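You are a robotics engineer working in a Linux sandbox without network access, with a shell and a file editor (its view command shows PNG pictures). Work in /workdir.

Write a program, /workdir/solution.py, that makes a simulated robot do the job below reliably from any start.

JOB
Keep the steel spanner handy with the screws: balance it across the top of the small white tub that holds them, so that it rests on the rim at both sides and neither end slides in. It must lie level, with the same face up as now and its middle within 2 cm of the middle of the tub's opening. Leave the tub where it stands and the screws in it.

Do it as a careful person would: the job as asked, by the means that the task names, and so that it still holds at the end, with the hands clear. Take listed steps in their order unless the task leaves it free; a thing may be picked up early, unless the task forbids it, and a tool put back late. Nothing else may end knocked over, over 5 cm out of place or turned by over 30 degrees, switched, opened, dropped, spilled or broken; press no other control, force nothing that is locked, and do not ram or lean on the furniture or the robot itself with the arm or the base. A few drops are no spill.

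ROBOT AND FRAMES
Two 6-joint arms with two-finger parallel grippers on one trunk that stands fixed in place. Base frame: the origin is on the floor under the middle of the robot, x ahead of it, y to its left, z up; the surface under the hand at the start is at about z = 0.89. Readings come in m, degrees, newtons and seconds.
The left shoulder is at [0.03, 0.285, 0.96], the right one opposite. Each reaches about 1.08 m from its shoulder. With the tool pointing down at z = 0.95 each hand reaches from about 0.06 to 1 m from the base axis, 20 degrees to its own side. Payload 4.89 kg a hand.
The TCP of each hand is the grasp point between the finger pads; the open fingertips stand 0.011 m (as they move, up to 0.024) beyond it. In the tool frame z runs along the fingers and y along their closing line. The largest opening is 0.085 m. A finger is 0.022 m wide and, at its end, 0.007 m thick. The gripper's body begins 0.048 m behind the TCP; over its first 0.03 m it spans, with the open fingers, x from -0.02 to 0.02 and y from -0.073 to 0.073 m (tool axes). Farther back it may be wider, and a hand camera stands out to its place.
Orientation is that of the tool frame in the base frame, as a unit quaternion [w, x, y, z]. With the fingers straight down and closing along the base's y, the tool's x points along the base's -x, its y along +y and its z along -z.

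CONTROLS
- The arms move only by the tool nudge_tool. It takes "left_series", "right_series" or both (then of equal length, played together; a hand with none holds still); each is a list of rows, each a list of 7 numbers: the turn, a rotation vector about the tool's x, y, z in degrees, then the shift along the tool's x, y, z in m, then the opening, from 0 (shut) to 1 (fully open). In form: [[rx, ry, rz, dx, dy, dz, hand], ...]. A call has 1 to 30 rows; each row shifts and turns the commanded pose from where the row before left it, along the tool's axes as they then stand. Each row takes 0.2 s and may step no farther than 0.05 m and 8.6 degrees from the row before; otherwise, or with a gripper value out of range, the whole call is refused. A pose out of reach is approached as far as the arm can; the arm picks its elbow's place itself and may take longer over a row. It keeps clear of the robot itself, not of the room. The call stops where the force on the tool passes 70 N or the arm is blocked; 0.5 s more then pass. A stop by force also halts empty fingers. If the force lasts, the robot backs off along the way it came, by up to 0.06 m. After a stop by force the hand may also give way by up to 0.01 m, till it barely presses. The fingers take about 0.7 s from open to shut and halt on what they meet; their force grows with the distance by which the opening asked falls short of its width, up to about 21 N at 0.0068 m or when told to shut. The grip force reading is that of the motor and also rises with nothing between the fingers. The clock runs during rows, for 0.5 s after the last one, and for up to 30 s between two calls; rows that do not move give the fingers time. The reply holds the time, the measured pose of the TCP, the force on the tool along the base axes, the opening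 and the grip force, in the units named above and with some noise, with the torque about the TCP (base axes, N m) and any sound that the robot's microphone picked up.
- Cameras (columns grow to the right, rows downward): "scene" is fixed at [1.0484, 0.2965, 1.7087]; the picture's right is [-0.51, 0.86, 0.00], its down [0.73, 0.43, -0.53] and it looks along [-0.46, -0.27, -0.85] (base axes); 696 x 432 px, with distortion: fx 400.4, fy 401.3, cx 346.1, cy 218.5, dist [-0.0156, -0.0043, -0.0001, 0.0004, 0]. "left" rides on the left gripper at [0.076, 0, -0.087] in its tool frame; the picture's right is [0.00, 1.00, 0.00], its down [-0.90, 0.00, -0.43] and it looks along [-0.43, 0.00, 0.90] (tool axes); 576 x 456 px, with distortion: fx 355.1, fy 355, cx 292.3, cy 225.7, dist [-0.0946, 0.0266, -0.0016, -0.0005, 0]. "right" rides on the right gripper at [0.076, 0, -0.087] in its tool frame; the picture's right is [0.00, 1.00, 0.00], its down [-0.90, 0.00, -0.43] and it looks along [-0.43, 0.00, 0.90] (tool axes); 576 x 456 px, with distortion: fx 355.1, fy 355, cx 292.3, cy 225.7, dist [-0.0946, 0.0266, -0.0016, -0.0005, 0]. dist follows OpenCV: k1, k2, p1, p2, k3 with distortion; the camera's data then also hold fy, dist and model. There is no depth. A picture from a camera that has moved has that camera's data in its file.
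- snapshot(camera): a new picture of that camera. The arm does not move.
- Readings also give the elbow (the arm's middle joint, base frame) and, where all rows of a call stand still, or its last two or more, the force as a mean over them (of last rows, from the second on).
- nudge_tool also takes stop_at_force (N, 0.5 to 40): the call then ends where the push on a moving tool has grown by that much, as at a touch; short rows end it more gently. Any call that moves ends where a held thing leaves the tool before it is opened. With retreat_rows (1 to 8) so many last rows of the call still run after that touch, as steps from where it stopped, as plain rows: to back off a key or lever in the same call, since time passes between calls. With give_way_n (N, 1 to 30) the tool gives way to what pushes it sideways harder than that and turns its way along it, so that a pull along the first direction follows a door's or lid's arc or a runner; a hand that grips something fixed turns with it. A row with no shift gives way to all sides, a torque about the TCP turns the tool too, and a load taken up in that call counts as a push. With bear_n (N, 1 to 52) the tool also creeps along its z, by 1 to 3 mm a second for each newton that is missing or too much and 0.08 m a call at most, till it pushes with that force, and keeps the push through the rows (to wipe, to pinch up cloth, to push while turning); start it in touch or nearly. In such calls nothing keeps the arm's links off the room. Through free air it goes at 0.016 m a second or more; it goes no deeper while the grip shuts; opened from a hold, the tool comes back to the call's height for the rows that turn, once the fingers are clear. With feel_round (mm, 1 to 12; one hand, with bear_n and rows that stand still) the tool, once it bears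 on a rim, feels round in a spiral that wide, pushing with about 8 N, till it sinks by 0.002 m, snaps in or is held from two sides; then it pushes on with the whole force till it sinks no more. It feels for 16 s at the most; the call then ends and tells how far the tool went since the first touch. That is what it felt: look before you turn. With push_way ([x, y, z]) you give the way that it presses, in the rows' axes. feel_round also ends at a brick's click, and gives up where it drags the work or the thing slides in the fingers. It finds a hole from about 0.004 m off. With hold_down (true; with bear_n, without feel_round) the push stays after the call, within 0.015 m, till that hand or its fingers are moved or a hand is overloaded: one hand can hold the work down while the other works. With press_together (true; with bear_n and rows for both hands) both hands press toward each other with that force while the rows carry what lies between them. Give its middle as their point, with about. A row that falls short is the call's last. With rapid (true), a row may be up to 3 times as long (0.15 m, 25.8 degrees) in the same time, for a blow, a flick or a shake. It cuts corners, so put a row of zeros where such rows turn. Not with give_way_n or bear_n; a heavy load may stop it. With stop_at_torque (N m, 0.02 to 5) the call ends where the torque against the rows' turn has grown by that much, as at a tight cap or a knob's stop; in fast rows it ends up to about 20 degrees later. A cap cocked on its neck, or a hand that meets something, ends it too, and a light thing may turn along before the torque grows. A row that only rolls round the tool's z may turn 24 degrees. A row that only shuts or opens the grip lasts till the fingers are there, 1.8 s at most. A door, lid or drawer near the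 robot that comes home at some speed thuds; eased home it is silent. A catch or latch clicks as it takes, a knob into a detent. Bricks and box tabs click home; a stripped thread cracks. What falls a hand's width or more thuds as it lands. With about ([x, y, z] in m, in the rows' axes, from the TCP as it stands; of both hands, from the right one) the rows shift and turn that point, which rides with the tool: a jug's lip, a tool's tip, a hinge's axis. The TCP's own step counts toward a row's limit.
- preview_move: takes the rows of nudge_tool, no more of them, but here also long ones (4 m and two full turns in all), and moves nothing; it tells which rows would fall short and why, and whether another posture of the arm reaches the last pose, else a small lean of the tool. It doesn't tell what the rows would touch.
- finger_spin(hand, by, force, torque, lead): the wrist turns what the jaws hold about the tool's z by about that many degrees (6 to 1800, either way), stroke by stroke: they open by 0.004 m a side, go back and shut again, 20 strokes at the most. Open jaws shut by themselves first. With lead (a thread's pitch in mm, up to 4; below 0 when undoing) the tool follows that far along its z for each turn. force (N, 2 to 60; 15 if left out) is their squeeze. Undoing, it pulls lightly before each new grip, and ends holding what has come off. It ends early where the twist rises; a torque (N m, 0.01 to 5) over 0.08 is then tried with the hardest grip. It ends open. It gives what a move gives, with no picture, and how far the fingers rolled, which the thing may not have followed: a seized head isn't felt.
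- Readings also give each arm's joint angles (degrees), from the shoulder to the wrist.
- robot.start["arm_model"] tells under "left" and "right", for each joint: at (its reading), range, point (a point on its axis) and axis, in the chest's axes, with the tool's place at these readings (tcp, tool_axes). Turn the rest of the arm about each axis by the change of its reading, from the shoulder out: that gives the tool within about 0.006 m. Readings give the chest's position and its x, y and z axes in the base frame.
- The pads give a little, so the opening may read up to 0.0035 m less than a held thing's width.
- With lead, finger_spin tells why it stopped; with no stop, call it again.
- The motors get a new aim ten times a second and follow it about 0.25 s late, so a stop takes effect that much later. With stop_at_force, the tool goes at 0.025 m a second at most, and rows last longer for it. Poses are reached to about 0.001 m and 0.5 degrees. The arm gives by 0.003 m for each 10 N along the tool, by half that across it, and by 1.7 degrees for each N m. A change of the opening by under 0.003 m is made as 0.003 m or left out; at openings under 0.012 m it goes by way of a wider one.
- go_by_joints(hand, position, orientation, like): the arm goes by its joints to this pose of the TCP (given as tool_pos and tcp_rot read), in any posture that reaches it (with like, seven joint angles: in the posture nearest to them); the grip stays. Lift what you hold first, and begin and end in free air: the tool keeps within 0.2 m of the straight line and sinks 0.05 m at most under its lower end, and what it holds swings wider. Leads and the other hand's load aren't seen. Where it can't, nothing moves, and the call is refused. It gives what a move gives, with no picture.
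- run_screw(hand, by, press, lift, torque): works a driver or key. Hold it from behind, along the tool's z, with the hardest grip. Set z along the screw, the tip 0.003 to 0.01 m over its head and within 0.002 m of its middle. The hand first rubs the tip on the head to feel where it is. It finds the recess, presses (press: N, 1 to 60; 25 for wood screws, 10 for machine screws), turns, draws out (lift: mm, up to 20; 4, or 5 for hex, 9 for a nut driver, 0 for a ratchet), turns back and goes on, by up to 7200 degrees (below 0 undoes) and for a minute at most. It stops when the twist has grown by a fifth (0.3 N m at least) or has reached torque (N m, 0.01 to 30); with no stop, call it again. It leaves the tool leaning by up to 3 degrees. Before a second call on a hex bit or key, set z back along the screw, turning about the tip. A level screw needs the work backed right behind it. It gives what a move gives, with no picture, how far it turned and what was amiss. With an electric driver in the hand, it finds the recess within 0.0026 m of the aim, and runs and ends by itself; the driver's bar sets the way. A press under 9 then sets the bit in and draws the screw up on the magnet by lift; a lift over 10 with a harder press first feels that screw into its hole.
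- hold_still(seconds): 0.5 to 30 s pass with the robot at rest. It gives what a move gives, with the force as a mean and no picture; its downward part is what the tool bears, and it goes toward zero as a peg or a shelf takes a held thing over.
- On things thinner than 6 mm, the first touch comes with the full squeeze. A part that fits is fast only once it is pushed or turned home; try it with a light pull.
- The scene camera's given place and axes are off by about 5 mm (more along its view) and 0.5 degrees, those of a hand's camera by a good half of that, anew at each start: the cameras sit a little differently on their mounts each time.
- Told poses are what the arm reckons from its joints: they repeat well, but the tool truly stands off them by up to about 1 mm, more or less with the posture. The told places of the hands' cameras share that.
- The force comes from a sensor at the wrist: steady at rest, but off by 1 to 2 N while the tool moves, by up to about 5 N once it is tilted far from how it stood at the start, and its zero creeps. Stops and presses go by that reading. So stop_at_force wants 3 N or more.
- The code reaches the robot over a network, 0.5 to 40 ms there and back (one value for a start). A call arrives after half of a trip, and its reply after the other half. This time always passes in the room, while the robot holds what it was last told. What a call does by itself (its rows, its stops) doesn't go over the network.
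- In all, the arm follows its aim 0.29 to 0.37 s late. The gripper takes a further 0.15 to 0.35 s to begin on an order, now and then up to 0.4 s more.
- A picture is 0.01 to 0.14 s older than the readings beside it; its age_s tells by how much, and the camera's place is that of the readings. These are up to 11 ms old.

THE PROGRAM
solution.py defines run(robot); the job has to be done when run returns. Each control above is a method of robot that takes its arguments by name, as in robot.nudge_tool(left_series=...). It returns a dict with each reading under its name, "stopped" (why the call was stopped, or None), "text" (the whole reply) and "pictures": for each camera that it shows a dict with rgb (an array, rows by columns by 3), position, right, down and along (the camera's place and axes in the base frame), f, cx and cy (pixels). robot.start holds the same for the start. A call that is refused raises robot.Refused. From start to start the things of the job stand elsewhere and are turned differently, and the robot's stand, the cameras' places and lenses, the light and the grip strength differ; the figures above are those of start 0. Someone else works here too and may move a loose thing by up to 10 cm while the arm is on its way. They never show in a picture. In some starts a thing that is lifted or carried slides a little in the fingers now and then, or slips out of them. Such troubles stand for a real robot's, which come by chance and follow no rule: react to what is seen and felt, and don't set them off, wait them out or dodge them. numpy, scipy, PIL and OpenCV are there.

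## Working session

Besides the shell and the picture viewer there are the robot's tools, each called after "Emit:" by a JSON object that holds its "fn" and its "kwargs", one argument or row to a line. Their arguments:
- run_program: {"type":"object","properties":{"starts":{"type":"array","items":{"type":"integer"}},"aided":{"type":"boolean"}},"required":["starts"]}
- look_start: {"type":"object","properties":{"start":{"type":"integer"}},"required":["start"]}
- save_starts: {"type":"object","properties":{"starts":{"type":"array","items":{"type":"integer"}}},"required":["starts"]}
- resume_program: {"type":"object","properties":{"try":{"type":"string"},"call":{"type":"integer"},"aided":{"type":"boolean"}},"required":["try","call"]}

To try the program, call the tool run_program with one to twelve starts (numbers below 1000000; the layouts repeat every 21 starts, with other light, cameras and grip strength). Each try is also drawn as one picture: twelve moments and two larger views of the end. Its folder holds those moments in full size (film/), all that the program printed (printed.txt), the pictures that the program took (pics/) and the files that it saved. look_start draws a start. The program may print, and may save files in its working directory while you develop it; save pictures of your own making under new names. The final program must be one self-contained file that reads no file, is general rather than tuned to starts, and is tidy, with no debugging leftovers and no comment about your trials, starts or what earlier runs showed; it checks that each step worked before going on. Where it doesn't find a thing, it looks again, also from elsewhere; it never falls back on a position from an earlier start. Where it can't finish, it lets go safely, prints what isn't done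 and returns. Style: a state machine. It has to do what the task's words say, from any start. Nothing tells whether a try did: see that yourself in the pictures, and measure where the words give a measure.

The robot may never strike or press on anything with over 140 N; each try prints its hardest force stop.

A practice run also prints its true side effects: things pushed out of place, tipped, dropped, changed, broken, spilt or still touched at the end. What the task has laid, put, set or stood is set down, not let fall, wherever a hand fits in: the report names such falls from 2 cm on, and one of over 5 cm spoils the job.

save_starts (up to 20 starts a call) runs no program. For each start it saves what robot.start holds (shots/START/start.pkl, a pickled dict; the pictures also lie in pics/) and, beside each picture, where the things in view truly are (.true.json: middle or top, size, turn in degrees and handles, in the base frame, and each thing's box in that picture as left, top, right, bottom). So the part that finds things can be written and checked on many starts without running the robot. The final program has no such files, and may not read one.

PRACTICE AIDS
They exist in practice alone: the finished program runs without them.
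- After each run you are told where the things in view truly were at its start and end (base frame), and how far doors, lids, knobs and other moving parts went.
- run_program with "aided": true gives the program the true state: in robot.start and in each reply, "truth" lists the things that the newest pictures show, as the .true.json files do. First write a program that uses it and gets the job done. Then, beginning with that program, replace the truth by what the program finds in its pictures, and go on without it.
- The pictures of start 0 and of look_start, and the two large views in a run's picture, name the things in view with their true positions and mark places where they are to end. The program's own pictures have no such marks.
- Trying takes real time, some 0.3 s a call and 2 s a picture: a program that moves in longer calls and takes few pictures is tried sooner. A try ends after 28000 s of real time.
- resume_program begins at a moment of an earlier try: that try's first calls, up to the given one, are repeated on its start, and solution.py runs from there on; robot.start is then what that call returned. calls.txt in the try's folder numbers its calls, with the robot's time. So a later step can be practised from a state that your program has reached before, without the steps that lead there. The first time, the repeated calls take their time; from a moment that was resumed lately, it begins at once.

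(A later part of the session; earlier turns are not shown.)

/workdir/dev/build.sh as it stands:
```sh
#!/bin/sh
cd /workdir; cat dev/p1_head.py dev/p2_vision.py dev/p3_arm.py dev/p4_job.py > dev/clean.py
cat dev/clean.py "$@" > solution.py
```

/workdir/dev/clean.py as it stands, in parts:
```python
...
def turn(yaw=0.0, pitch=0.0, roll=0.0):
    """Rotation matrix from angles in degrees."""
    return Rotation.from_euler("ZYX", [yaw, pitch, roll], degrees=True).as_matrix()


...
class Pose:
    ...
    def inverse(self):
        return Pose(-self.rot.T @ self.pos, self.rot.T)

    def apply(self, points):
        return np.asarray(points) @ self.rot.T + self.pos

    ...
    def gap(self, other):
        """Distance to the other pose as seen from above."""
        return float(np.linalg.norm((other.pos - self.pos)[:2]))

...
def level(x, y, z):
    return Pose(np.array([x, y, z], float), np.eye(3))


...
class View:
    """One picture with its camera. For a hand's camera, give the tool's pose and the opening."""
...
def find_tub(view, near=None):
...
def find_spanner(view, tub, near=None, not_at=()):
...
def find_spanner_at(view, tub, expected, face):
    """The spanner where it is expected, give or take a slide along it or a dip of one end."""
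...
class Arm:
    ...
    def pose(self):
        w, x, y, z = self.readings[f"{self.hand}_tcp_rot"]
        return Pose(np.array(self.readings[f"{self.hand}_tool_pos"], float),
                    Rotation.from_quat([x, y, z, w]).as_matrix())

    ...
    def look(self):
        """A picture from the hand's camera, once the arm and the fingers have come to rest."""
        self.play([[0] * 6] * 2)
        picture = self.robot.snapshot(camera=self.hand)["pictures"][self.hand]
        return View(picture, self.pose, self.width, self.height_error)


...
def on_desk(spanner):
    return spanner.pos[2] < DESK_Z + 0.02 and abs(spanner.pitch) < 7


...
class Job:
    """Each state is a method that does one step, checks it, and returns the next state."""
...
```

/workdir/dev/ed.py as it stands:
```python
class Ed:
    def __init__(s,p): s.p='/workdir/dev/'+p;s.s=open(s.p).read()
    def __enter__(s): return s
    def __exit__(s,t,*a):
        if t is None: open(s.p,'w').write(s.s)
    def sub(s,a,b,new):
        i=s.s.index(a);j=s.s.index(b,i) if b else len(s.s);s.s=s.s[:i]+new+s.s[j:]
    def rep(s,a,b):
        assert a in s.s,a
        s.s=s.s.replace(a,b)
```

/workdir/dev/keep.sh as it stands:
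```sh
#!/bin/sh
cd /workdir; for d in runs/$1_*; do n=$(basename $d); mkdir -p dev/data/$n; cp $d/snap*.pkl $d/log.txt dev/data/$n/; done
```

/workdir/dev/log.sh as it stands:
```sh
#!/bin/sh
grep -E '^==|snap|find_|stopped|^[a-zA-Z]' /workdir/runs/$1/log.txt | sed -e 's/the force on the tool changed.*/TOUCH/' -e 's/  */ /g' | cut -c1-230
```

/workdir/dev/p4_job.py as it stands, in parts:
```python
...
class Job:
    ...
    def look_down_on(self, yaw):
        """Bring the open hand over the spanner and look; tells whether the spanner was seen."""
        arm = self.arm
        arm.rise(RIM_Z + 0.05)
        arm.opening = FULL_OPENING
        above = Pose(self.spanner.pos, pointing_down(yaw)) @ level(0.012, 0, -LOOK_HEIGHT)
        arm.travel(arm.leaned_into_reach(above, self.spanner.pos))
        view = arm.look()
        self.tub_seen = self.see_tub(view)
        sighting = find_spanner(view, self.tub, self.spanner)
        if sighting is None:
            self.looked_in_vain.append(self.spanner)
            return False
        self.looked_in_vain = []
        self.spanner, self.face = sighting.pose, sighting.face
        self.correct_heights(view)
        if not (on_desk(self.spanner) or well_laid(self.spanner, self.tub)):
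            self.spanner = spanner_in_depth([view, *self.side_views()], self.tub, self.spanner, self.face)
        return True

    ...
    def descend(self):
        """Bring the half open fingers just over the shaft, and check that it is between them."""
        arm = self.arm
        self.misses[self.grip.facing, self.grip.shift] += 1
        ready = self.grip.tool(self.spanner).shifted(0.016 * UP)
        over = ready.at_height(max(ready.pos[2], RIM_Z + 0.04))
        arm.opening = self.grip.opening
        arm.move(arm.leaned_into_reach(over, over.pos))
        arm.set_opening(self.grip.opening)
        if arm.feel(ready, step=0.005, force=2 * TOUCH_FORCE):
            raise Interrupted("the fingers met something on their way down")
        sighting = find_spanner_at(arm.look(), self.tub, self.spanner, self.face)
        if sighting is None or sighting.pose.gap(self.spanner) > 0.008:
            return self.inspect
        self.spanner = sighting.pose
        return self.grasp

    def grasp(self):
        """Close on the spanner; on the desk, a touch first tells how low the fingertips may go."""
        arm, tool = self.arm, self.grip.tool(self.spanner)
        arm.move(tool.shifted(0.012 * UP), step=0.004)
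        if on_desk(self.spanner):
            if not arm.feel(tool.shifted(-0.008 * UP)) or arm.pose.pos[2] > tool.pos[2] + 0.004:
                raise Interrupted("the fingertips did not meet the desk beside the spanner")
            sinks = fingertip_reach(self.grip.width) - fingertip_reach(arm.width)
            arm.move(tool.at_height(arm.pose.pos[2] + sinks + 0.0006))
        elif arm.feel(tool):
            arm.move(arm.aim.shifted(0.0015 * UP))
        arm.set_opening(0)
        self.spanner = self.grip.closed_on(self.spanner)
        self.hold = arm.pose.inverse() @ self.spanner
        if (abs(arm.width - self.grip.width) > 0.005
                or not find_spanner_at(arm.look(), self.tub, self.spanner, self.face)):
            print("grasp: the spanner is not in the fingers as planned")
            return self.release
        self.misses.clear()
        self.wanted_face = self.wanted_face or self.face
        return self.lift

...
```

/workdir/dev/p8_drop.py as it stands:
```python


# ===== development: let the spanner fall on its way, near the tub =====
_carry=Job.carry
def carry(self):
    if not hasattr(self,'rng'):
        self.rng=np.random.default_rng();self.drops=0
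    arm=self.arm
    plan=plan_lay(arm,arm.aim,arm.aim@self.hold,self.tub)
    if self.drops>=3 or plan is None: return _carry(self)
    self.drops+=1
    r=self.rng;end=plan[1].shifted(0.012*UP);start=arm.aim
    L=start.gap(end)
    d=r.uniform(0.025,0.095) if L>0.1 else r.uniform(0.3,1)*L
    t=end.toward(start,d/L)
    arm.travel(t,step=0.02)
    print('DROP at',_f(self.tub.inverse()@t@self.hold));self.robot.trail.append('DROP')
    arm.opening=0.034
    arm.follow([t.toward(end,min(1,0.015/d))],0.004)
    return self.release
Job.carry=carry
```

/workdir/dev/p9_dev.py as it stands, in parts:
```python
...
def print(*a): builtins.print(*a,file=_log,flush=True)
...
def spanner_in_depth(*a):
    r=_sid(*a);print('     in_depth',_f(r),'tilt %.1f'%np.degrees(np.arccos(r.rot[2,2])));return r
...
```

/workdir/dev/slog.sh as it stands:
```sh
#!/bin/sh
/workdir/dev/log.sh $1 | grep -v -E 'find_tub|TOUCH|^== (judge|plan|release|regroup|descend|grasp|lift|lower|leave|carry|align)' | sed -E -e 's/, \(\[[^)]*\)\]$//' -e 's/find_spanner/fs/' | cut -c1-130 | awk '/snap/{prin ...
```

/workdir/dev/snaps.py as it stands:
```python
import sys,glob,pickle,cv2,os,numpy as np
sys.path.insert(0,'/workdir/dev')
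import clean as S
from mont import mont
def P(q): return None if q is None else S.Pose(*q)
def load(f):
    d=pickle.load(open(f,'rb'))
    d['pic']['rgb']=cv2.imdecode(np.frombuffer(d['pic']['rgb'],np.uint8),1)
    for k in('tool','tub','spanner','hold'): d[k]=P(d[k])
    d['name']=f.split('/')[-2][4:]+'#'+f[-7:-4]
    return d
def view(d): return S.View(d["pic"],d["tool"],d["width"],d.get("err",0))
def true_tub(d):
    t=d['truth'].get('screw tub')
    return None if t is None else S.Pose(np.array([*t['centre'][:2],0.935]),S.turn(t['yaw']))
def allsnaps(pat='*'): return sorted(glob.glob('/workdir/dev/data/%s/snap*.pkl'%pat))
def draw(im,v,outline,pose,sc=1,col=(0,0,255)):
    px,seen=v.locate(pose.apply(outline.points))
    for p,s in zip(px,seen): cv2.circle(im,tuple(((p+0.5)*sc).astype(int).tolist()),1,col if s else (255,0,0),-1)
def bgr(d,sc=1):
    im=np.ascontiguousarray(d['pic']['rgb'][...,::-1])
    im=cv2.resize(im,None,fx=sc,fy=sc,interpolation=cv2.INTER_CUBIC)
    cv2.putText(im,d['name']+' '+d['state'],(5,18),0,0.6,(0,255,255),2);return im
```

```bash
cd /workdir/dev; cat > /tmp/e.py <<'E'
from ed import Ed
with Ed('p4_job.py') as e:
    e.rep('''        if sighting is None or sighting.pose.gap(self.spanner) > 0.008:
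            return self.inspect
        self.spanner = sighting.pose
        return self.grasp
''','''        if sighting is None:
            return self.inspect
        along, aside, _ = self.spanner.inverse().apply(sighting.pose.pos)
        if abs(along) > 0.012 or abs(aside) > 0.006:
            return self.inspect
        self.spanner = self.spanner @ level(0, aside, 0)
        return self.grasp
''')
    e.rep('''        if (abs(arm.width - self.grip.width) > 0.005
                or not find_spanner_at(arm.look(), self.tub, self.spanner, self.face)):
''','''        if abs(arm.width - self.grip.width) > 0.005 or (
                on_desk(self.spanner)
                and not find_spanner_at(arm.look(), self.tub, self.spanner, self.face)):
''')
E
PYTHONPATH=. python3 /tmp/e.py && ./build.sh dev/p8_drop.py dev/p9_dev.py; cat t7.py; time (OMP_NUM_THREADS=1 python3 t7.py a > /tmp/a.txt & OMP_NUM_THREADS=1 python3 t7.py b > /tmp/b.txt; wait); cat /tmp/a.txt /tmp/b.txt | cut -c1-150
```

```text
from snaps import *
import geo,time
# scene spanner: true and best false scores
def cands(v,tub):
    c=[]
    for f in(1,-1): c+=list(S.spanners_on_desk(v,tub,None,f))+S.spanners_on_rim(v,tub,f)
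    return c
def rep(name,v,t):
    tub=S.find_tub(v)
    if tub is None: print(name,'no tub');return
    tub=tub.pose.at_height(S.RIM_Z);c=cands(v,tub);tp=np.array(t['centre'])
    ok=lambda s:np.linalg.norm(s.pose.pos-tp)<.025 and abs((s.pose.yaw-t['yaw']+180)%360-180)<6
    T=S.best_of([s for s in c if ok(s)],1);F=S.best_of([s for s in c if np.linalg.norm(s.pose.pos-tp)>.04],1)
    print(name,'true %.2f'%(T[0].score if T else 0),'false %.2f'%F[0].score,np.round(F[0].pose.pos,3),flush=True)
if sys.argv[1]=='a':
  for i in range(40):
    s,t=geo.load(i);rep(i,S.View(s['pictures']['scene']),t['spanner'])
else:
  n=0
  for f in allsnaps():
    d=load(f)
    if d['cam']=='scene' and d['state']=='survey' and 'spanner' in d['truth'] and not('start59' in f and f[-7:-4]>'160'): rep(d['name'],view(d),d['truth']['spanner'])
0 true 0.85 false 0.55 [ 1.031 -0.294  0.894]
1 true 0.76 false 0.31 [0.847 0.196 0.937]
2 true 0.75 false 0.41 [0.777 0.095 0.937]
3 true 0.72 false 0.47 [ 1.012 -0.289  0.894]
4 true 0.74 false 0.59 [0.848 0.253 0.937]
5 true 0.74 false 0.51 [0.865 0.304 0.894]
6 true 0.80 false 0.38 [ 0.693 -0.14   0.894]
7 true 0.82 false 0.52 [ 0.701 -0.284  0.893]
8 true 0.82 false 0.50 [0.765 0.301 0.894]
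9 true 0.84 false 0.59 [0.863 0.201 0.937]
10 true 0.86 false 0.45 [0.842 0.109 0.937]
11 true 0.84 false 0.29 [0.868 0.19  0.937]
12 true 0.76 false 0.53 [ 0.84  -0.013  0.894]
13 true 0.84 false 0.47 [0.712 0.114 0.937]
14 true 0.68 false 0.50 [0.893 0.199 0.894]
15 true 0.86 false 0.47 [0.763 0.207 0.894]
16 true 0.88 false 0.47 [ 0.981 -0.295  0.894]
17 true 0.79 false 0.36 [ 0.776 -0.188  0.894]
18 true 0.83 false 0.45 [ 0.655 -0.16   0.894]
19 true 0.73 false 0.62 [0.948 0.228 0.937]
20 true 0.84 false 0.40 [0.849 0.027 0.937]
21 true 0.80 false 0.47 [ 0.606 -0.206  0.894]
22 true 0.89 false 0.53 [0.903 0.224 0.937]
23 true 0.90 false 0.44 [0.923 0.257 0.894]
24 true 0.81 false 0.38 [0.91  0.148 0.894]
25 true 0.81 false 0.54 [ 0.944 -0.247  0.894]
26 true 0.82 false 0.47 [ 0.583 -0.16   0.894]
27 true 0.75 false 0.57 [ 0.821 -0.246  0.894]
28 true 0.82 false 0.49 [0.825 0.14  0.937]
29 true 0.83 false 0.39 [0.604 0.157 0.937]
30 true 0.81 false 0.65 [0.821 0.193 0.937]
31 true 0.79 false 0.46 [0.89  0.247 0.894]
32 true 0.84 false 0.45 [0.866 0.254 0.894]
33 true 0.76 false 0.49 [ 0.842 -0.014  0.894]
34 true 0.82 false 0.47 [0.695 0.095 0.894]
35 true 0.73 false 0.44 [ 0.818 -0.05   0.894]
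36 true 0.79 false 0.55 [0.757 0.203 0.894]
37 true 0.74 false 0.54 [0.767 0.253 0.894]
38 true 0.83 false 0.37 [ 0.774 -0.19   0.894]
39 true 0.85 false 0.52 [0.777 0.332 0.894]
start12#001 true 0.76 false 0.52 [0.846 0.023 0.937]
start14#001 true 0.69 false 0.52 [0.816 0.206 0.894]
start19#001 true 0.73 false 0.62 [0.931 0.228 0.937]
start27#001 true 0.75 false 0.57 [ 0.821 -0.246  0.894]
start30#001 true 0.81 false 0.64 [0.821 0.193 0.937]
start4#001 true 0.74 false 0.59 [0.849 0.253 0.937]
start7#001 true 0.82 false 0.52 [ 0.703 -0.283  0.894]
start8#001 true 0.83 false 0.50 [0.766 0.3   0.894]
start42#001 true 0.75 false 0.56 [ 1.092 -0.287  0.894]
start43#001 true 0.70 false 0.50 [0.925 0.205 0.937]
start43#015 true 0.62 false 0.48 [0.953 0.163 0.937]
start44#001 true 0.82 false 0.42 [0.744 0.079 0.893]
start45#001 true 0.84 false 0.30 [0.901 0.168 0.937]
start46#001 true 0.81 false 0.36 [0.849 0.248 0.936]
start47#001 true 0.74 false 0.50 [ 0.941 -0.224  0.894]
start48#001 true 0.86 false 0.40 [ 0.687 -0.146  0.894]
start49#001 true 0.88 false 0.53 [0.824 0.146 0.937]
start50#001 true 0.82 false 0.53 [0.771 0.319 0.894]
start51#001 true 0.85 false 0.42 [0.772 0.183 0.894]
start52#001 true 0.83 false 0.45 [ 0.801 -0.006  0.894]
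start53#001 true 0.77 false 0.54 [ 1.066 -0.29   0.894]
start54#001 true 0.79 false 0.55 [0.834 0.256 0.894]
start55#001 true 0.78 false 0.51 [0.713 0.114 0.937]
start56#001 true 0.73 false 0.45 [0.819 0.207 0.893]
start56#015 true 0.68 false 0.47 [0.819 0.207 0.894]
start57#001 true 0.80 false 0.40 [ 0.599 -0.284  0.893]
start58#001 true 0.84 false 0.51 [0.783 0.257 0.894]
start59#001 true 0.76 false 0.53 [0.827 0.212 0.894]
start59#015 no tub
start59#017 true 0.72 false 0.53 [0.816 0.212 0.894]
start59#144 true 0.51 false 0.53 [ 0.789 -0.047  0.894]
start59#146 true 0.62 false 0.52 [0.902 0.207 0.894]
start59#150 true 0.62 false 0.53 [ 0.789 -0.051  0.893]
start59#154 true 0.62 false 0.52 [0.815 0.213 0.894]
start59#157 true 0.62 false 0.53 [0.827 0.212 0.894]
start54#001 true 0.79 false 0.55 [0.834 0.256 0.894]
start56#001 true 0.73 false 0.45 [0.819 0.207 0.893]
start58#001 true 0.84 false 0.51 [0.783 0.257 0.894]
start59#001 true 0.76 false 0.53 [0.827 0.212 0.894]
start60#001 true 0.80 false 0.41 [0.771 0.307 0.894]
start61#001 true 0.81 false 0.52 [0.864 0.312 0.894]
start62#001 true 0.82 false 0.39 [ 0.784 -0.072  0.894]
start63#001 true 0.82 false 0.45 [ 0.618 -0.187  0.893]
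start63#058 true 0.41 false 0.44 [0.862 0.022 0.894]
start63#060 true 0.41 false 0.44 [0.861 0.022 0.894]
start63#081 true 0.41 false 0.43 [0.861 0.022 0.894]
start63#082 true 0.41 false 0.44 [0.861 0.021 0.893]
start63#103 true 0.41 false 0.44 [0.861 0.022 0.894]
start63#104 true 0.41 false 0.43 [0.861 0.022 0.893]
start63#125 true 0.41 false 0.44 [0.862 0.022 0.894]
start63#126 true 0.41 false 0.44 [0.862 0.021 0.894]
start63#147 true 0.41 false 0.42 [0.861 0.022 0.894]
start63#148 true 0.41 false 0.45 [0.862 0.021 0.894]
start63#001 true 0.82 false 0.45 [ 0.618 -0.187  0.893]
start64#001 true 0.78 false 0.31 [0.957 0.253 0.894]
start65#001 true 0.80 false 0.49 [0.84  0.262 0.894]
start66#001 true 0.89 false 0.52 [0.89  0.24  0.937]
start67#001 true 0.77 false 0.38 [0.906 0.181 0.937]
start68#001 true 0.73 false 0.54 [0.773 0.324 0.894]
start66#001 true 0.89 false 0.52 [0.89  0.24  0.937]
start69#001 true 0.88 false 0.50 [0.772 0.312 0.894]
start70#001 true 0.81 false 0.44 [ 0.71  -0.286  0.894]
start71#001 true 0.84 false 0.40 [0.623 0.2   0.937]
start72#001 true 0.80 false 0.39 [0.895 0.11  0.893]
start73#001 true 0.70 false 0.36 [0.836 0.083 0.937]
start74#001 true 0.76 false 0.34 [0.966 0.201 0.937]
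start75#001 true 0.80 false 0.48 [ 0.847 -0.002  0.894]
start76#001 true 0.87 false 0.48 [0.692 0.142 0.894]
start77#001 true 0.80 false 0.40 [ 0.736 -0.029  0.937]
start77#047 true 0.00 false 0.56 [ 0.748 -0.047  0.894]
start77#049 true 0.35 false 0.60 [ 0.753 -0.028  0.894]
start77#053 true 0.00 false 0.50 [ 0.753 -0.028  0.894]
start77#055 true 0.33 false 0.59 [ 0.753 -0.028  0.894]
start77#076 true 0.34 false 0.59 [ 0.753 -0.028  0.894]
start77#080 true 0.00 false 0.47 [ 0.745 -0.045  0.894]
start77#082 true 0.35 false 0.59 [ 0.753 -0.028  0.894]
start77#086 true 0.00 false 0.46 [ 0.744 -0.05   0.894]
start77#088 true 0.34 false 0.58 [ 0.753 -0.027  0.894]
start78#001 true 0.82 false 0.39 [ 0.625 -0.274  0.894]
start78#048 true 0.53 false 0.45 [ 0.769 -0.139  0.894]
start78#064 true 0.00 false 0.46 [ 0.745 -0.177  0.895]
start78#080 true 0.00 false 0.46 [ 0.79  -0.097  0.937]
start78#096 true 0.00 false 0.47 [ 0.769 -0.137  0.894]
start78#112 true 0.00 false 0.47 [ 0.767 -0.139  0.894]
start79#001 true 0.75 false 0.35 [ 0.856 -0.045  0.937]
real	2m33.608s
user	3m37.719s
sys	0m3.384s
```

Emit:
{"fn": "run_program", "kwargs": {
  "starts": [77,78,80,81,82,83,84,85,86,87,88,89],
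  "aided": true
}}

```text
start 77: the program ran to its end; ended at 180 s after 136 calls; force stops 0; side effects: none; picture: runs/015_start77/film.png
truly, at the start (base frame, m): spanner middle [0.635, -0.028, 0.894], turned 90.0 degrees; screw tub middle [0.814, 0.008, 0.912], turned -21.0 degrees; thumbscrew middle [0.768, -0.002, 0.902], turned -23.0 degrees; thumbscrew middle [0.791, -0.012, 0.902], turned -23.0 degrees; thumbscrew middle [0.775, 0.024, 0.902], turned -18.0 degrees; thumbscrew middle [0.818, -0.023, 0.902], turned -21.0 degrees; thumbscrew middle [0.844, -0.03, 0.902], turned -20.0 degrees
truly, at the end (base frame, m): spanner middle [0.813, 0.008, 0.937], turned 69.0 degrees; screw tub middle [0.813, 0.008, 0.912], turned -21.0 degrees; laptop memory module middle [0.67, 0.65, 0.892], turned 20.0 degrees
truly, parts that move: first pine bench laptop power button slides from 0 (shut) to 2 (open) mm: -0 at the start, -0 to -0 on the way, -0 at the end
surve grasp DROP grasp DROP grasp DROP grasp lower leave

start 78: the program ran to its end; ended at 170 s after 128 calls; force stops 0; side effects: none; picture: runs/015_start78/film.png
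truly, at the start (base frame, m): spanner middle [0.598, -0.224, 0.894], turned 90.0 degrees; screw tub middle [0.784, -0.066, 0.912], turned 19.0 degrees; thumbscrew middle [0.755, -0.103, 0.902], turned 17.0 degrees; thumbscrew middle [0.744, -0.079, 0.902], turned 22.0 degrees; thumbscrew middle [0.779, -0.096, 0.902], turned 17.0 degrees; thumbscrew middle [0.807, -0.087, 0.902], turned 18.0 degrees; first pine bench laptop power button middle [0.906, 0.22, 0.909], slid to -0.0 (shut 0.0, open 0.002); laptop middle [0.82, 0.4, 0.899], turned -93.0 degrees
truly, at the end (base frame, m): spanner middle [0.785, -0.065, 0.937], turned 110.0 degrees; screw tub middle [0.785, -0.066, 0.912], turned 19.0 degrees
truly, parts that move: first pine bench laptop power button slides from 0 (shut) to 2 (open) mm: -0 at the start, -0 to -0 on the way, -0 at the end
surve grasp DROP grasp DROP grasp DROP grasp lower leave

start 80: the program ran to its end; ended at 208 s after 159 calls; force stops 0; side effects: none; picture: runs/015_start80/film.png
truly, at the start (base frame, m): spanner middle [0.784, -0.26, 0.894], turned 90.0 degrees; screw tub middle [0.838, -0.079, 0.912], turned 166.0 degrees
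truly, at the end (base frame, m): spanner middle [0.834, -0.078, 0.937], turned 73.0 degrees; screw tub middle [0.838, -0.078, 0.912], turned 165.0 degrees; laptop memory module middle [0.67, 0.65, 0.892], turned 20.0 degrees
truly, parts that move: first pine bench laptop power button slides from 0 (shut) to 2 (open) mm: -0 at the start, -0 to -0 on the way, -0 at the end
surve grasp regro grasp regro grasp regro grasp DROP grasp DROP grasp lower leave

start 81: the program ran to its end; ended at 127 s after 102 calls; force stops 0; side effects: none; picture: runs/015_start81/film.png
truly, at the start (base frame, m): spanner middle [0.656, -0.09, 0.894], turned 90.0 degrees; screw tub middle [0.698, 0.099, 0.912], turned 164.0 degrees; thumbscrew middle [0.665, 0.135, 0.902], turned 164.0 degrees; thumbscrew middle [0.691, 0.129, 0.902], turned 164.0 degrees; thumbscrew middle [0.719, 0.121, 0.902], turned 162.0 degrees; thumbscrew middle [0.743, 0.113, 0.902], turned 162.0 degrees; laptop middle [0.82, 0.5, 0.899], turned -93.0 degrees; thumbscrew middle [0.738, 0.087, 0.902], turned 167.0 degrees; first pine bench laptop power button middle [0.906, 0.32, 0.909], slid to -0.0 (shut 0.0, open 0.002); first pine bench laptop lid middle [0.988, 0.491, 1.032], turned to 108.0 degrees (shut 0.0, open 130.0)
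truly, at the end (base frame, m): spanner middle [0.693, 0.092, 0.937], turned 75.0 degrees; screw tub middle [0.698, 0.099, 0.912], turned 164.0 degrees
truly, parts that move: first pine bench laptop power button slides from 0 (shut) to 2 (open) mm: -0 at the start, -0 to -0 on the way, -0 at the end; first pine bench laptop lid turns from 0 (shut) to 130 (open) degrees: 108 at the start, 108 to 108 on the way, 108 at the end
surve grasp DROP grasp DROP grasp DROP leave

start 82: the program ran to its end; ended at 212 s after 164 calls; force stops 0; side effects: none; picture: runs/015_start82/film.png
truly, at the start (base frame, m): spanner middle [0.835, -0.136, 0.894], turned 90.0 degrees; screw tub middle [0.928, 0.152, 0.912], turned 117.0 degrees
truly, at the end (base frame, m): spanner middle [0.929, 0.152, 0.937], turned -152.0 degrees; screw tub middle [0.928, 0.152, 0.912], turned 117.0 degrees
truly, parts that move: first pine bench laptop power button slides from 0 (shut) to 2 (open) mm: -0 at the start, -0 to -0 on the way, -0 at the end; first pine bench laptop lid turns from 0 (shut) to 130 (open) degrees: 108 at the start, 108 to 108 on the way, 108 at the end
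surve grasp set_a regro grasp set_a grasp DROP grasp DROP grasp regro grasp lower leave

start 83: the program ran to its end; ended at 117 s after 89 calls; force stops 0; side effects: none; picture: runs/015_start83/film.png
truly, at the start (base frame, m): spanner middle [0.773, -0.121, 0.894], turned 90.0 degrees; screw tub middle [0.836, 0.09, 0.912], turned 134.0 degrees; thumbscrew middle [0.825, 0.137, 0.902], turned 134.0 degrees; thumbscrew middle [0.845, 0.12, 0.902], turned 134.0 degrees; thumbscrew middle [0.865, 0.098, 0.902], turned 132.0 degrees; thumbscrew middle [0.865, 0.059, 0.902], turned 137.0 degrees; thumbscrew middle [0.882, 0.079, 0.902], turned 132.0 degrees
truly, at the end (base frame, m): spanner middle [0.834, 0.086, 0.937], turned 46.0 degrees; screw tub middle [0.836, 0.09, 0.912], turned 134.0 degrees
truly, parts that move: first pine bench laptop lid turns from 0 (shut) to 130 (open) degrees: 108 at the start, 108 to 108 on the way, 108 at the end
surve grasp DROP grasp DROP grasp DROP leave

start 84: the program ran to its end; ended at 171 s after 128 calls; force stops 0; side effects: none; picture: runs/015_start84/film.png
truly, at the start (base frame, m): spanner middle [0.622, -0.147, 0.894], turned 90.0 degrees; screw tub middle [0.888, 0.108, 0.912], turned 49.0 degrees
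truly, at the end (base frame, m): spanner middle [0.886, 0.107, 0.937], turned 139.0 degrees; screw tub middle [0.888, 0.108, 0.912], turned 49.0 degrees
truly, parts that move: first pine bench laptop power button slides from 0 (shut) to 2 (open) mm: -0 at the start, -0 to -0 on the way, -0 at the end; first pine bench laptop lid turns from 0 (shut) to 130 (open) degrees: 108 at the start, 108 to 108 on the way, 108 at the end
surve grasp DROP surve grasp DROP grasp DROP grasp lower leave

start 85: the program ran to its end; ended at 147 s after 124 calls; force stops 0; side effects: none; picture: runs/015_start85/film.png
truly, at the start (base frame, m): spanner middle [0.768, 0.012, 0.894], turned 90.0 degrees; screw tub middle [0.898, 0.172, 0.912], turned -167.0 degrees; thumbscrew middle [0.852, 0.188, 0.902], turned -167.0 degrees; laptop middle [0.92, 0.45, 0.899], turned -93.0 degrees; thumbscrew middle [0.878, 0.195, 0.902], turned -168.0 degrees; laptop memory module middle [0.72, 0.7, 0.892], turned 20.0 degrees; thumbscrew middle [0.907, 0.201, 0.902], turned -170.0 degrees
truly, at the end (base frame, m): spanner middle [0.908, 0.174, 0.937], turned 99.0 degrees; screw tub middle [0.899, 0.172, 0.912], turned -167.0 degrees
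truly, parts that move: first pine bench laptop power button slides from 0 (shut) to 2 (open) mm: -0 at the start, -0 to -0 on the way, -0 at the end; first pine bench laptop lid turns from 0 (shut) to 130 (open) degrees: 108 at the start, 108 to 108 on the way, 108 at the end
surve grasp DROP grasp DROP grasp DROP grasp lower leave

start 86: the program ran to its end; ended at 143 s after 124 calls; force stops 0; side effects: none; picture: runs/015_start86/film.png
truly, at the start (base frame, m): spanner middle [0.669, -0.012, 0.894], turned 90.0 degrees; screw tub middle [0.806, 0.056, 0.912], turned 177.0 degrees; thumbscrew middle [0.766, 0.083, 0.902], turned 177.0 degrees; thumbscrew middle [0.792, 0.084, 0.902], turned 177.0 degrees; thumbscrew middle [0.822, 0.082, 0.902], turned 175.0 degrees
truly, at the end (base frame, m): spanner middle [0.803, 0.057, 0.937], turned 87.0 degrees; screw tub middle [0.805, 0.056, 0.912], turned 177.0 degrees
truly, parts that move: first pine bench laptop power button slides from 0 (shut) to 2 (open) mm: -0 at the start, -0 to -0 on the way, -0 at the end
surve grasp DROP grasp DROP grasp DROP grasp lower leave

start 87: the program ran to its end; ended at 177 s after 136 calls; force stops 0; side effects: none; picture: runs/015_start87/film.png
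truly, at the start (base frame, m): spanner middle [0.651, -0.034, 0.894], turned 90.0 degrees; screw tub middle [0.86, 0.148, 0.912], turned 116.0 degrees; thumbscrew middle [0.865, 0.196, 0.902], turned 116.0 degrees; thumbscrew middle [0.878, 0.173, 0.902], turned 115.0 degrees; laptop middle [0.87, 0.45, 0.899], turned -93.0 degrees; thumbscrew middle [0.89, 0.146, 0.902], turned 114.0 degrees; thumbscrew middle [0.878, 0.11, 0.902], turned 119.0 degrees; thumbscrew middle [0.901, 0.123, 0.902], turned 114.0 degrees; first pine bench laptop power button middle [0.956, 0.27, 0.909], slid to -0.0 (shut 0.0, open 0.002)
truly, at the end (base frame, m): spanner middle [0.86, 0.146, 0.937], turned -153.0 degrees; screw tub middle [0.86, 0.148, 0.912], turned 116.0 degrees
truly, parts that move: first pine bench laptop power button slides from 0 (shut) to 2 (open) mm: -0 at the start, -0 to -0 on the way, -0 at the end; first pine bench laptop lid turns from 0 (shut) to 130 (open) degrees: 108 at the start, 108 to 108 on the way, 108 at the end
surve grasp DROP grasp DROP grasp DROP grasp lower leave

start 88: the program ran to its end; ended at 113 s after 90 calls; force stops 0; side effects: none; picture: runs/015_start88/film.png
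truly, at the start (base frame, m): spanner middle [0.754, -0.131, 0.894], turned 90.0 degrees; screw tub middle [0.849, 0.18, 0.912], turned 45.0 degrees; thumbscrew middle [0.818, 0.151, 0.902], turned 48.0 degrees
truly, at the end (base frame, m): spanner middle [0.846, 0.171, 0.937], turned 134.0 degrees; screw tub middle [0.849, 0.18, 0.912], turned 45.0 degrees
truly, parts that move: first pine bench laptop power button slides from 0 (shut) to 2 (open) mm: -0 at the start, -0 to -0 on the way, -0 at the end; first pine bench laptop lid turns from 0 (shut) to 130 (open) degrees: 108 at the start, 108 to 108 on the way, 108 at the end
surve grasp DROP grasp DROP grasp DROP leave

start 89: the program ran to its end; ended at 212 s after 161 calls; force stops 0; side effects: none; picture: runs/015_start89/film.png
truly, at the start (base frame, m): spanner middle [0.582, -0.096, 0.894], turned 90.0 degrees; screw tub middle [0.865, 0.008, 0.912], turned 2.0 degrees; first pine bench laptop power button middle [0.906, 0.32, 0.909], slid to -0.0 (shut 0.0, open 0.002); thumbscrew middle [0.823, 0.008, 0.902], turned 4.0 degrees; thumbscrew middle [0.826, -0.019, 0.902], turned 0.0 degrees; thumbscrew middle [0.851, -0.019, 0.902], turned -1.0 degrees; laptop middle [0.82, 0.5, 0.899], turned -93.0 degrees; thumbscrew middle [0.881, -0.019, 0.902], turned 1.0 degrees; thumbscrew middle [0.907, -0.016, 0.902], turned 2.0 degrees
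truly, at the end (base frame, m): spanner middle [0.865, 0.008, 0.937], turned 92.0 degrees; screw tub middle [0.865, 0.008, 0.912], turned 2.0 degrees
truly, parts that move: first pine bench laptop power button slides from 0 (shut) to 2 (open) mm: -0 at the start, -0 to -0 on the way, -0 at the end
surve grasp DROP grasp set_a grasp regro grasp DROP grasp DROP grasp lower leave
```

```bash
cd /workdir; dev/keep.sh 015; tail -32 runs/015_start85/log.txt | cut -c1-170; echo; dev/slog.sh 015_start89 | head -40; echo;  dev/slog.sh 015_start84 | head -20
```

```text
    #108 snap left [([0.853, 0.119, 0.937], 98.0, 3), ([0.898, 0.172, 0.912], -167.0, 0)]
     find_spanner_at [0.8540 0.1198 0.9371] y96.8 p0.0 r-1.7 s=0.82 face 1
== grasp left    
    #109 l 2 t 122.5 [0.8535, 0.1209, 0.9725] F [0.1, 0.0, 0.5] w 0.032 0.1 elb 34.5 j7 -71.9 
    #110 l 13 t 125.7 [0.8535, 0.1207, 0.9609] F [-0.1, 0.1, 0.4] w 0.032 0.2 elb 36.3 j7 -71.9 
    #111 l 3 t 127.4 [0.8535, 0.1207, 0.9609] F [0.0, -0.1, 0.7] w 0.0128 22.4 elb 36.3 j7 -71.9 
== lift left   hold [-0.0003 0.0004 0.0238] y-0.3 p0.2 r-0.0 
    #112 l 2 t 128.4 [0.8532, 0.1209, 0.9729] F [0.1, 0.0, -0.8] w 0.0128 23.1 elb 34.5 j7 -71.9 
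== carry left   hold [-0.0003 0.0004 0.0238] y-0.3 p0.2 r-0.0 
    #113 l 4 t 129.8 [0.8973, 0.1726, 0.9736] F [0.0, -0.2, -0.1] w 0.0128 22.4 elb 21.0 j7 -70.8 
== align left   hold [-0.0003 0.0004 0.0238] y-0.3 p0.2 r-0.0 
    #114 l 2 t 130.8 [0.8974, 0.1727, 0.9741] F [0.0, -0.1, -0.7] w 0.0128 22.8 elb 20.8 j7 -70.8 
    #115 snap left [([0.897, 0.171, 0.951], 103.0, 3), ([0.898, 0.172, 0.912], -167.0, 0)]
     find_spanner_at [0.8987 0.1715 0.9505] y102.5 p0.4 r-0.1 s=0.78 face 1
     find_tub [0.8979 0.1717 0.9341] y12.4 p-0.0 r0.2 s=0.69 face 1
== lower left   hold [-0.0013 0.0010 0.0236] y-0.8 p-0.0 r-0.0 lay [0.8967 0.1728 0.9597] y101.6 p-0.0 r0.0
    #116 l 3 t 132.7 [0.8963, 0.1733, 0.9686] F [0.3, -0.3, -0.4] w 0.0128 23.6 elb 23.1 j7 -70.8 
    #117 l 15 t 135.5 [0.8958, 0.1729, 0.9629] F [-1.1, -0.3, 4.1] w 0.0 19.0 elb 24.3 j7 -70.8 stopped in row 12 (left hand): the force on the tool changed by as much as
== release left   hold [-0.0013 0.0010 0.0236] y-0.8 p-0.0 r-0.0 
    #118 l 3 t 137.7 [0.8957, 0.1729, 0.9629] F [0.1, 0.1, 0.4] w 0.032 0.2 elb 24.4 j7 -70.8 
    #119 l 1 t 138.6 [0.8961, 0.1727, 0.9727] F [0.5, 0.4, 0.0] w 0.032 0.0 elb 22.0 j7 -70.8 
== inspect left    
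    #120 l 1 t 139.4 [0.8961, 0.1729, 0.9826] F [-0.1, -0.1, -0.2] w 0.032 0.2 elb 19.6 j7 -70.8 
    #121 l 2 t 141.0 [0.8882, 0.1855, 1.0441] F [0.1, 0.1, 0.0] w 0.0852 0.0 elb 23.4 j7 -71.5 
    #122 l 2 t 142.1 [0.8882, 0.1854, 1.044] F [0.2, 0.1, 0.0] w 0.0852 0.1 elb 23.4 j7 -71.5 
    #123 snap left [([0.908, 0.174, 0.937], 99.0, 1), ([0.899, 0.172, 0.912], -167.0, 0)]
     find_tub [0.8994 0.1722 0.9343] y12.4 p-0.0 r0.3 s=0.85 face 1
     find_spanner [0.9090 0.1745 0.9367] y98.7 p-0.4 r0.0 s=0.81 face 1
== judge left    
== leave left    
    #124 l 16 t 146.6 [0.4223, 0.4214, 1.1498] F [0.5, 0.2, 0.2] w 0.0852 0.0 elb 106.0 j7 -22.1 
Done: the spanner lies across the tub, 10 mm from its middle.

== survey left 
 #1 snap scene [([0.582, -0.096, 0.894], 90.0, 1) fs [0.5697 -0.0784 0.8941] y89.8 p-0.1 r-0.0 s=0.80 face 1
== approach left Grip(facing=0, lean=0, roll=0, shift=0, shallow=False) 
 #5 snap left [([0.582, -0.096, 0.894], 90.0, 1) fs [0.5843 -0.0982 0.8888] y89.1 p0.1 r0.0 s=0.86 face 1
 #10 snap left [([0.582, -0.096, 0.894], 90.0, 1) fs_at [0.5844 -0.0984 0.8926] y89.0 p1.1 r-0.0 s=0.89 face 1
 #16 snap left [([0.583, -0.096, 0.894], 90.0, 1) fs_at [0.5858 -0.0982 0.8931] y88.9 p0.9 r-0.0 s=0.86 face 1
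DROP at [-0.0874 -0.0370 0.0140] y89.2 p0.0 r-2.0
== inspect left 
 #25 snap left [([0.769, -0.013, 0.894], 92.0, 1) fs [0.7718 -0.0148 0.8928] y90.7 p-0.1 r-0.0 s=0.89 face 1
== approach left Grip(facing=0, lean=0, roll=0, shift=-0.05, shallow=False) relay 
 #28 snap left [([0.769, -0.013, 0.894], 92.0, 1) fs [0.7718 -0.0151 0.8930] y90.7 p-0.0 r-0.0 s=0.90 face 1
 #33 snap left [([0.769, -0.013, 0.894], 92.0, 1) fs_at [0.7721 -0.0175 0.8923] y90.6 p-2.8 r-0.0 s=0.76 face 1
 #39 snap left [([0.77, -0.013, 0.894], 92.0, 1) fs_at [0.7728 -0.0167 0.8939] y91.0 p-2.6 r-0.0 s=0.76 face 1
== set_aside left relay hold [0.0504 -0.0001 0.0202] y-0.0 p-0.2 r-0.0 
== inspect left relay 
 #49 snap left [([0.731, -0.013, 0.894], 91.0, 1) fs [0.7333 -0.0154 0.8923] y90.4 p0.1 r-0.0 s=0.86 face 1
== approach left Grip(facing=0, lean=4, roll=0, shift=0, shallow=False) 
 #52 snap left [([0.731, -0.013, 0.894], 91.0, 1) fs [0.7333 -0.0148 0.8928] y90.5 p0.2 r-0.0 s=0.89 face 1
 #57 snap left [([0.731, -0.013, 0.894], 91.0, 1) fs_at [0.7335 -0.0158 0.8918] y90.4 p0.8 r-0.0 s=0.89 face 1
 #63 snap left [([0.733, -0.013, 0.894], 91.0, 1) fs_at [0.7350 -0.0160 0.8924] y90.1 p0.5 r-0.0 s=0.85 face 1
 #64 l 5 t 93.4 [0.7341, -0.013, 0.9697] F [0.2, 0.1, -0.5] w 0.0 29.2 elb 55.2 j7 -67.4 stopped in row 5 (left hand): the held th
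lift: stopped in row 5 (left hand): the held thing left the tool; the commanded pose is now the measured one
== inspect left 
 #71 snap left [([0.732, -0.013, 0.894], 91.0, 1) fs [0.7348 -0.0147 0.8923] y90.5 p-0.0 r-0.0 s=0.88 face 1
== approach left Grip(facing=0, lean=4, roll=0, shift=0, shallow=False) 
 #74 snap left [([0.732, -0.013, 0.894], 91.0, 1) fs [0.7348 -0.0151 0.8922] y90.4 p0.0 r-0.0 s=0.88 face 1
 #79 snap left [([0.732, -0.013, 0.894], 91.0, 1) fs_at [0.7349 -0.0157 0.8923] y90.3 p0.7 r-0.1 s=0.88 face 1
 #85 snap left [([0.733, -0.013, 0.894], 91.0, 1) fs_at [0.7363 -0.0156 0.8926] y90.2 p0.6 r-0.0 s=0.87 face 1
DROP at [-0.0470 -0.0062 0.0143] y89.6 p-0.0 r-3.7
== inspect left 
 #94 snap left [([0.82, 0.0, 0.937], 92.0, 1) fs [0.8219 -0.0015 0.9369] y90.7 p-0.1 r0.0 s=0.81 face 1
 #97 snap left [([0.82, 0.0, 0.937], 92.0, 1) #100 snap left [([0.82, 0.0, 0.937], 92.0, 1)== approach left Grip(facing=0, lean=4, roll=0, shift=0, shallow=True) 
 #103 snap left [([0.82, 0.0, 0.937], 92.0, 1) fs [0.8219 -0.0016 0.9367] y90.7 p-0.2 r-0.0 s=0.81 face 1
 #106 snap left [([0.82, 0.0, 0.937], 92.0, 1) #109 snap left [([0.82, 0.0, 0.937], 92.0, 1) #114 snap left [([0.82, 0.0, 0.937], 92.0, 1) fs_at [0.8216 -0.0018 0.9380] y90.8 p0.1 r-3.7 s=0.83 face 1
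DROP at [-0.0226 -0.0030 0.0141] y89.7 p-0.1 r-3.1
== inspect left 
 #125 snap left [([0.844, 0.004, 0.937], 91.0, 1) fs [0.8466 0.0014 0.9374] y90.4 p-0.2 r0.0 s=0.79 face 1
 #128 snap left [([0.844, 0.004, 0.937], 91.0, 1) #131 snap left [([0.844, 0.004, 0.937], 91.0, 1)== approach left Grip(facing=0, lean=8, roll=0, shift=0, shallow=False) 
 #134 snap left [([0.844, 0.004, 0.937], 91.0, 1) fs [0.8467 0.0014 0.9366] y90.5 p-0.0 r-0.0 s=0.80 face 1
 #137 snap left [([0.844, 0.004, 0.937], 91.0, 1) #140 snap left [([0.844, 0.004, 0.937], 91.0, 1) #145 snap left [([0.844, 0.004, 0.937], 91.0, 1) fs_at [0.8459 0.0013 0.9382] y90.6 p-0.2 r-5.9 s=0.85 face 1

== survey left 
 #1 snap scene [([0.622, -0.147, 0.894], 90.0, 1) fs [0.6213 -0.1509 0.8932] y89.2 p-0.0 r-0.0 s=0.77 face 1
== approach left Grip(facing=0, lean=4, roll=0, shift=0, shallow=False) 
 #5 snap left [([0.622, -0.147, 0.894], 90.0, 1) fs [0.6193 -0.1458 0.8922] y89.3 p0.3 r-0.0 s=0.89 face 1
 #10 snap left [([0.622, -0.147, 0.894], 90.0, 1) fs_at [0.6197 -0.1453 0.8944] y89.2 p0.8 r-0.0 s=0.89 face 1
 #16 snap left [([0.619, -0.147, 0.894], 90.0, 1) fs_at [0.6166 -0.1452 0.8951] y89.3 p0.5 r-0.0 s=0.87 face 1
DROP at [-0.0932 0.0112 0.0141] y77.0 p0.0 r-0.0
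== inspect left 
 #25 snap left [([0.82, 0.038, 0.894], 128.0, 1) fs [0.8164 0.0371 0.8946] y126.9 p-0.0 r0.0 s=0.87 face 1
== approach left Grip(facing=0, lean=0, roll=0, shift=0.073, shallow=False) relay 
 #28 snap left [([0.82, 0.038, 0.894], 128.0, 1) fs [0.8165 0.0374 0.8950] y126.8 p0.0 r0.0 s=0.90 face 1
 #33 snap left [([0.744, 0.102, 0.894], 128.0, 1) fs_at None
== inspect left relay 
 #37 snap left [([0.744, 0.102, 0.894], 128.0, 1) fs None
== survey left relay 
 #38 snap scene [([0.744, 0.102, 0.894], 128.0, 1) fs [0.7432 0.0971 0.8930] y127.2 p-0.1 r-0.0 s=0.87 face 1
== approach left Grip(facing=0, lean=4, roll=0, shift=0, shallow=False) 
 #41 snap left [([0.744, 0.102, 0.894], 128.0, 1) fs [0.7405 0.1015 0.8935] y126.9 p0.3 r-0.0 s=0.86 face 1
 #46 snap left [([0.744, 0.102, 0.894], 128.0, 1) fs_at [0.7402 0.1019 0.8930] y126.7 p1.2 r-0.0 s=0.90 face 1
 #52 snap left [([0.741, 0.1, 0.894], 128.0, 1) fs_at [0.7380 0.0999 0.8940] y127.1 p0.3 r0.0 s=0.87 face 1
```

```bash
cd /workdir/dev; python3 - <<'E'
import glob,re,numpy as np
for f in sorted(glob.glob('data/0*/log.txt')):
    h=None
    for l in open(f):
        m=re.match(r'== (lift|lower) .*hold \[(\S+) (\S+) (\S+)\] y(\S+) p(\S+) r(\S+)',l)
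        if m:
            v=np.array(m.groups()[1:],float)
            if m[1]=='lift': h=v
            elif h is not None:
                d=v-h
                if abs(d[:3]).max()>0.004 or abs(d[4])>2.5: print(f[5:16],np.round(d[:3]*1000,1),np.round(d[3:],1))
E
grep -h -E '^(lower|grasp|descend|carry|lift|set_aside|inspect|approach|align|release|leave|survey|plan|regroup):' data/0*/log.txt | cut -c1-110 | sed -E 's/row [0-9]+/row N/; s/(left|right) hand/H/' | sort | uniq -c | sort -rn
```

```text
008_start56 [ 1.   2.9 -4.2] [-0.3  0.1  0. ]
009_start56 [ 0.4 -5.3  0. ] [-360.    -0.8    0. ]
015_start78 [-1.2  5.5  0.6] [0.2 0.1 0. ]
015_start80 [-1.   0.5 -1.9] [-2.6 -3.4  0. ]
     13 grasp: the spanner is not in the fingers as planned
      7 survey: the spanner is not to be seen
      7 lift: stopped in row N (H): the held thing left the tool; the commanded pose is now the measured one
      7 carry: stopped in row N (H): the held thing left the tool; the commanded pose is now the measured one
      3 set_aside: stopped in row N (H): the held thing left the tool; the commanded pose is now the measured
      1 approach: the hand fell short
```

```bash
cd /workdir/dev; grep -l 'approach: the hand fell short' data/0*/log.txt; grep -B8 -A14 'approach: the hand fell short' data/0*/log.txt | cut -d/ -f3- | cut -c1-200; grep -c 'grasp: the spanner' data/0*/log.txt | grep -v ':0'
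```

```text
data/008_start59/log.txt
log.txt-    #368 r 14 t 1137.0 [0.7758, -0.114, 1.0422] F [-2.0, -1.8, 2.1] w 0.0853 0.0 elb 18.2 j7 -40.1 
log.txt-    #369 r 2 t 1138.1 [0.7758, -0.1144, 1.0419] F [-1.8, -1.9, 1.5] w 0.0853 0.1 elb 18.2 j7 -40.1 
log.txt-    #370 snap right [([0.784, -0.091, 0.937], 69.0, 0), ([0.837, -0.079, 0.912], 165.0, 0)]
log.txt-     find_tub [0.8365 -0.0777 0.9336] y165.0 p-0.0 r0.1 s=0.75 face 1
log.txt-     find_spanner [0.7847 -0.0891 0.9369] y68.3 p0.2 r0.0 s=0.74 face 1
log.txt-== plan right  relay  
log.txt-== approach right Grip(facing=0, lean=0, shift=-0.05) relay  
log.txt-    #371 r 22 t 1140.3 [0.7734, -0.1168, 1.0406] F [-0.9, -1.7, 1.5] w 0.0853 0.1 elb 1.1 j7 -19.7 
log.txt:approach: the hand fell short
log.txt-== regroup right  relay  
log.txt-    #372 r 3 t 1141.7 [0.7732, -0.1169, 1.0408] F [-1.0, -1.9, 1.5] w 0.0853 0.0 elb 1.1 j7 -19.8 
log.txt-== inspect right  relay  
log.txt-    #373 r 3 t 1143.0 [0.7746, -0.0962, 1.0473] F [-0.8, -1.4, 0.4] w 0.0853 0.2 elb 46.7 j7 -21.3 
log.txt-    #374 r 2 t 1144.1 [0.7748, -0.0962, 1.0474] F [-0.4, -1.2, 0.4] w 0.0853 0.1 elb 46.8 j7 -21.4 
log.txt-    #375 snap right [([0.784, -0.091, 0.937], 69.0, 0), ([0.837, -0.079, 0.912], 165.0, 0)]
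log.txt-     find_tub [0.8362 -0.0782 0.9354] y165.0 p-0.1 r0.1 s=0.81 face 1
log.txt-     find_spanner [0.7844 -0.0895 0.9391] y68.2 p0.1 r0.1 s=0.71 face 1
log.txt-== judge right  relay  
log.txt-== plan right  relay  
log.txt-== approach right Grip(facing=0, lean=0, shift=-0.05) relay  
log.txt-    #376 r 19 t 1149.3 [0.7695, -0.1243, 1.0416] F [-0.2, -0.6, 0.4] w 0.0853 0.0 elb 52.9 j7 124.3 
log.txt-    #377 r 2 t 1150.4 [0.7696, -0.1242, 1.0417] F [-0.2, -0.9, 0.3] w 0.0853 0.0 elb 52.9 j7 124.2 
log.txt-    #378 snap right [([0.784, -0.091, 0.937], 69.0, 0), ([0.837, -0.079, 0.912], 165.0, 0)]
data/008_start56/log.txt:6
data/008_start58/log.txt:5
data/009_start60/log.txt:1
data/009_start63/log.txt:1
```

```bash
cd /workdir/dev; cat > p8_tub.py <<'E'


# ===== development: the tub is not where it was seen; the spanner is not held where it was thought =====
_carry=Job.carry
def carry(self):
    if not hasattr(self,'rng'):
        r=self.rng=np.random.default_rng()
        d=r.uniform(0.04,0.1);a=r.uniform(90,270)
        self.tub=Pose(self.tub.pos+turn(a)@[d,0,0],turn(r.uniform(-20,20))@self.tub.rot)
        s=r.uniform(-0.03,0.03)
        self.hold=self.hold@level(s,0,0)
        self.robot.trail.append('TUB%.0f/%.0f'%(d*1000,s*1000))
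    return _carry(self)
Job.carry=carry
E
./build.sh dev/p8_tub.py dev/p9_dev.py; cat > t12.py <<'E'
from snaps import *
import warnings;warnings.simplefilter('error')
d=load(allsnaps('015_start85')[2])
tub=d['tub'];sp=d['spanner']
for name,rgb in(('black',0*d['pic']['rgb']),('white',0*d['pic']['rgb']+255),('noise',np.random.randint(0,255,d['pic']['rgb'].shape).astype(np.uint8))):
    p=dict(d['pic'],rgb=rgb);v=S.View(p,d['tool'],d['width'])
    print(name,S.find_tub(v),S.find_tub(v,tub),S.find_spanner(v,None),S.find_spanner(v,tub,sp),S.find_spanner_at(v,tub,sp,1),S.spanner_in_depth([v,v],tub,sp,1).pos)
p=dict(d['pic']);p['along']=list(-np.array(p['along']));v=S.View(p)
print(S.find_tub(v),S.find_spanner(v,tub),S.find_spanner_at(v,tub,sp,1))
E
python3 t12.py
```

```text
black None None None None None [0.77107102 0.01755847 0.90138   ]
white None None None None None [0.77107102 0.01755847 0.90138   ]
noise None None None None None [0.77063118 0.01859355 0.90347516]
None None NoneException ignored in: <_io.FileIO name='/workdir/dev/data/015_start85/snap010.pkl' mode='rb' closefd=True>
Traceback (most recent call last):
  File "/workdir/dev/snaps.py", line 7, in load
    d=pickle.load(open(f,'rb'))
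ResourceWarning: unclosed file <_io.BufferedReader name='/workdir/dev/data/015_start85/snap010.pkl'>
```

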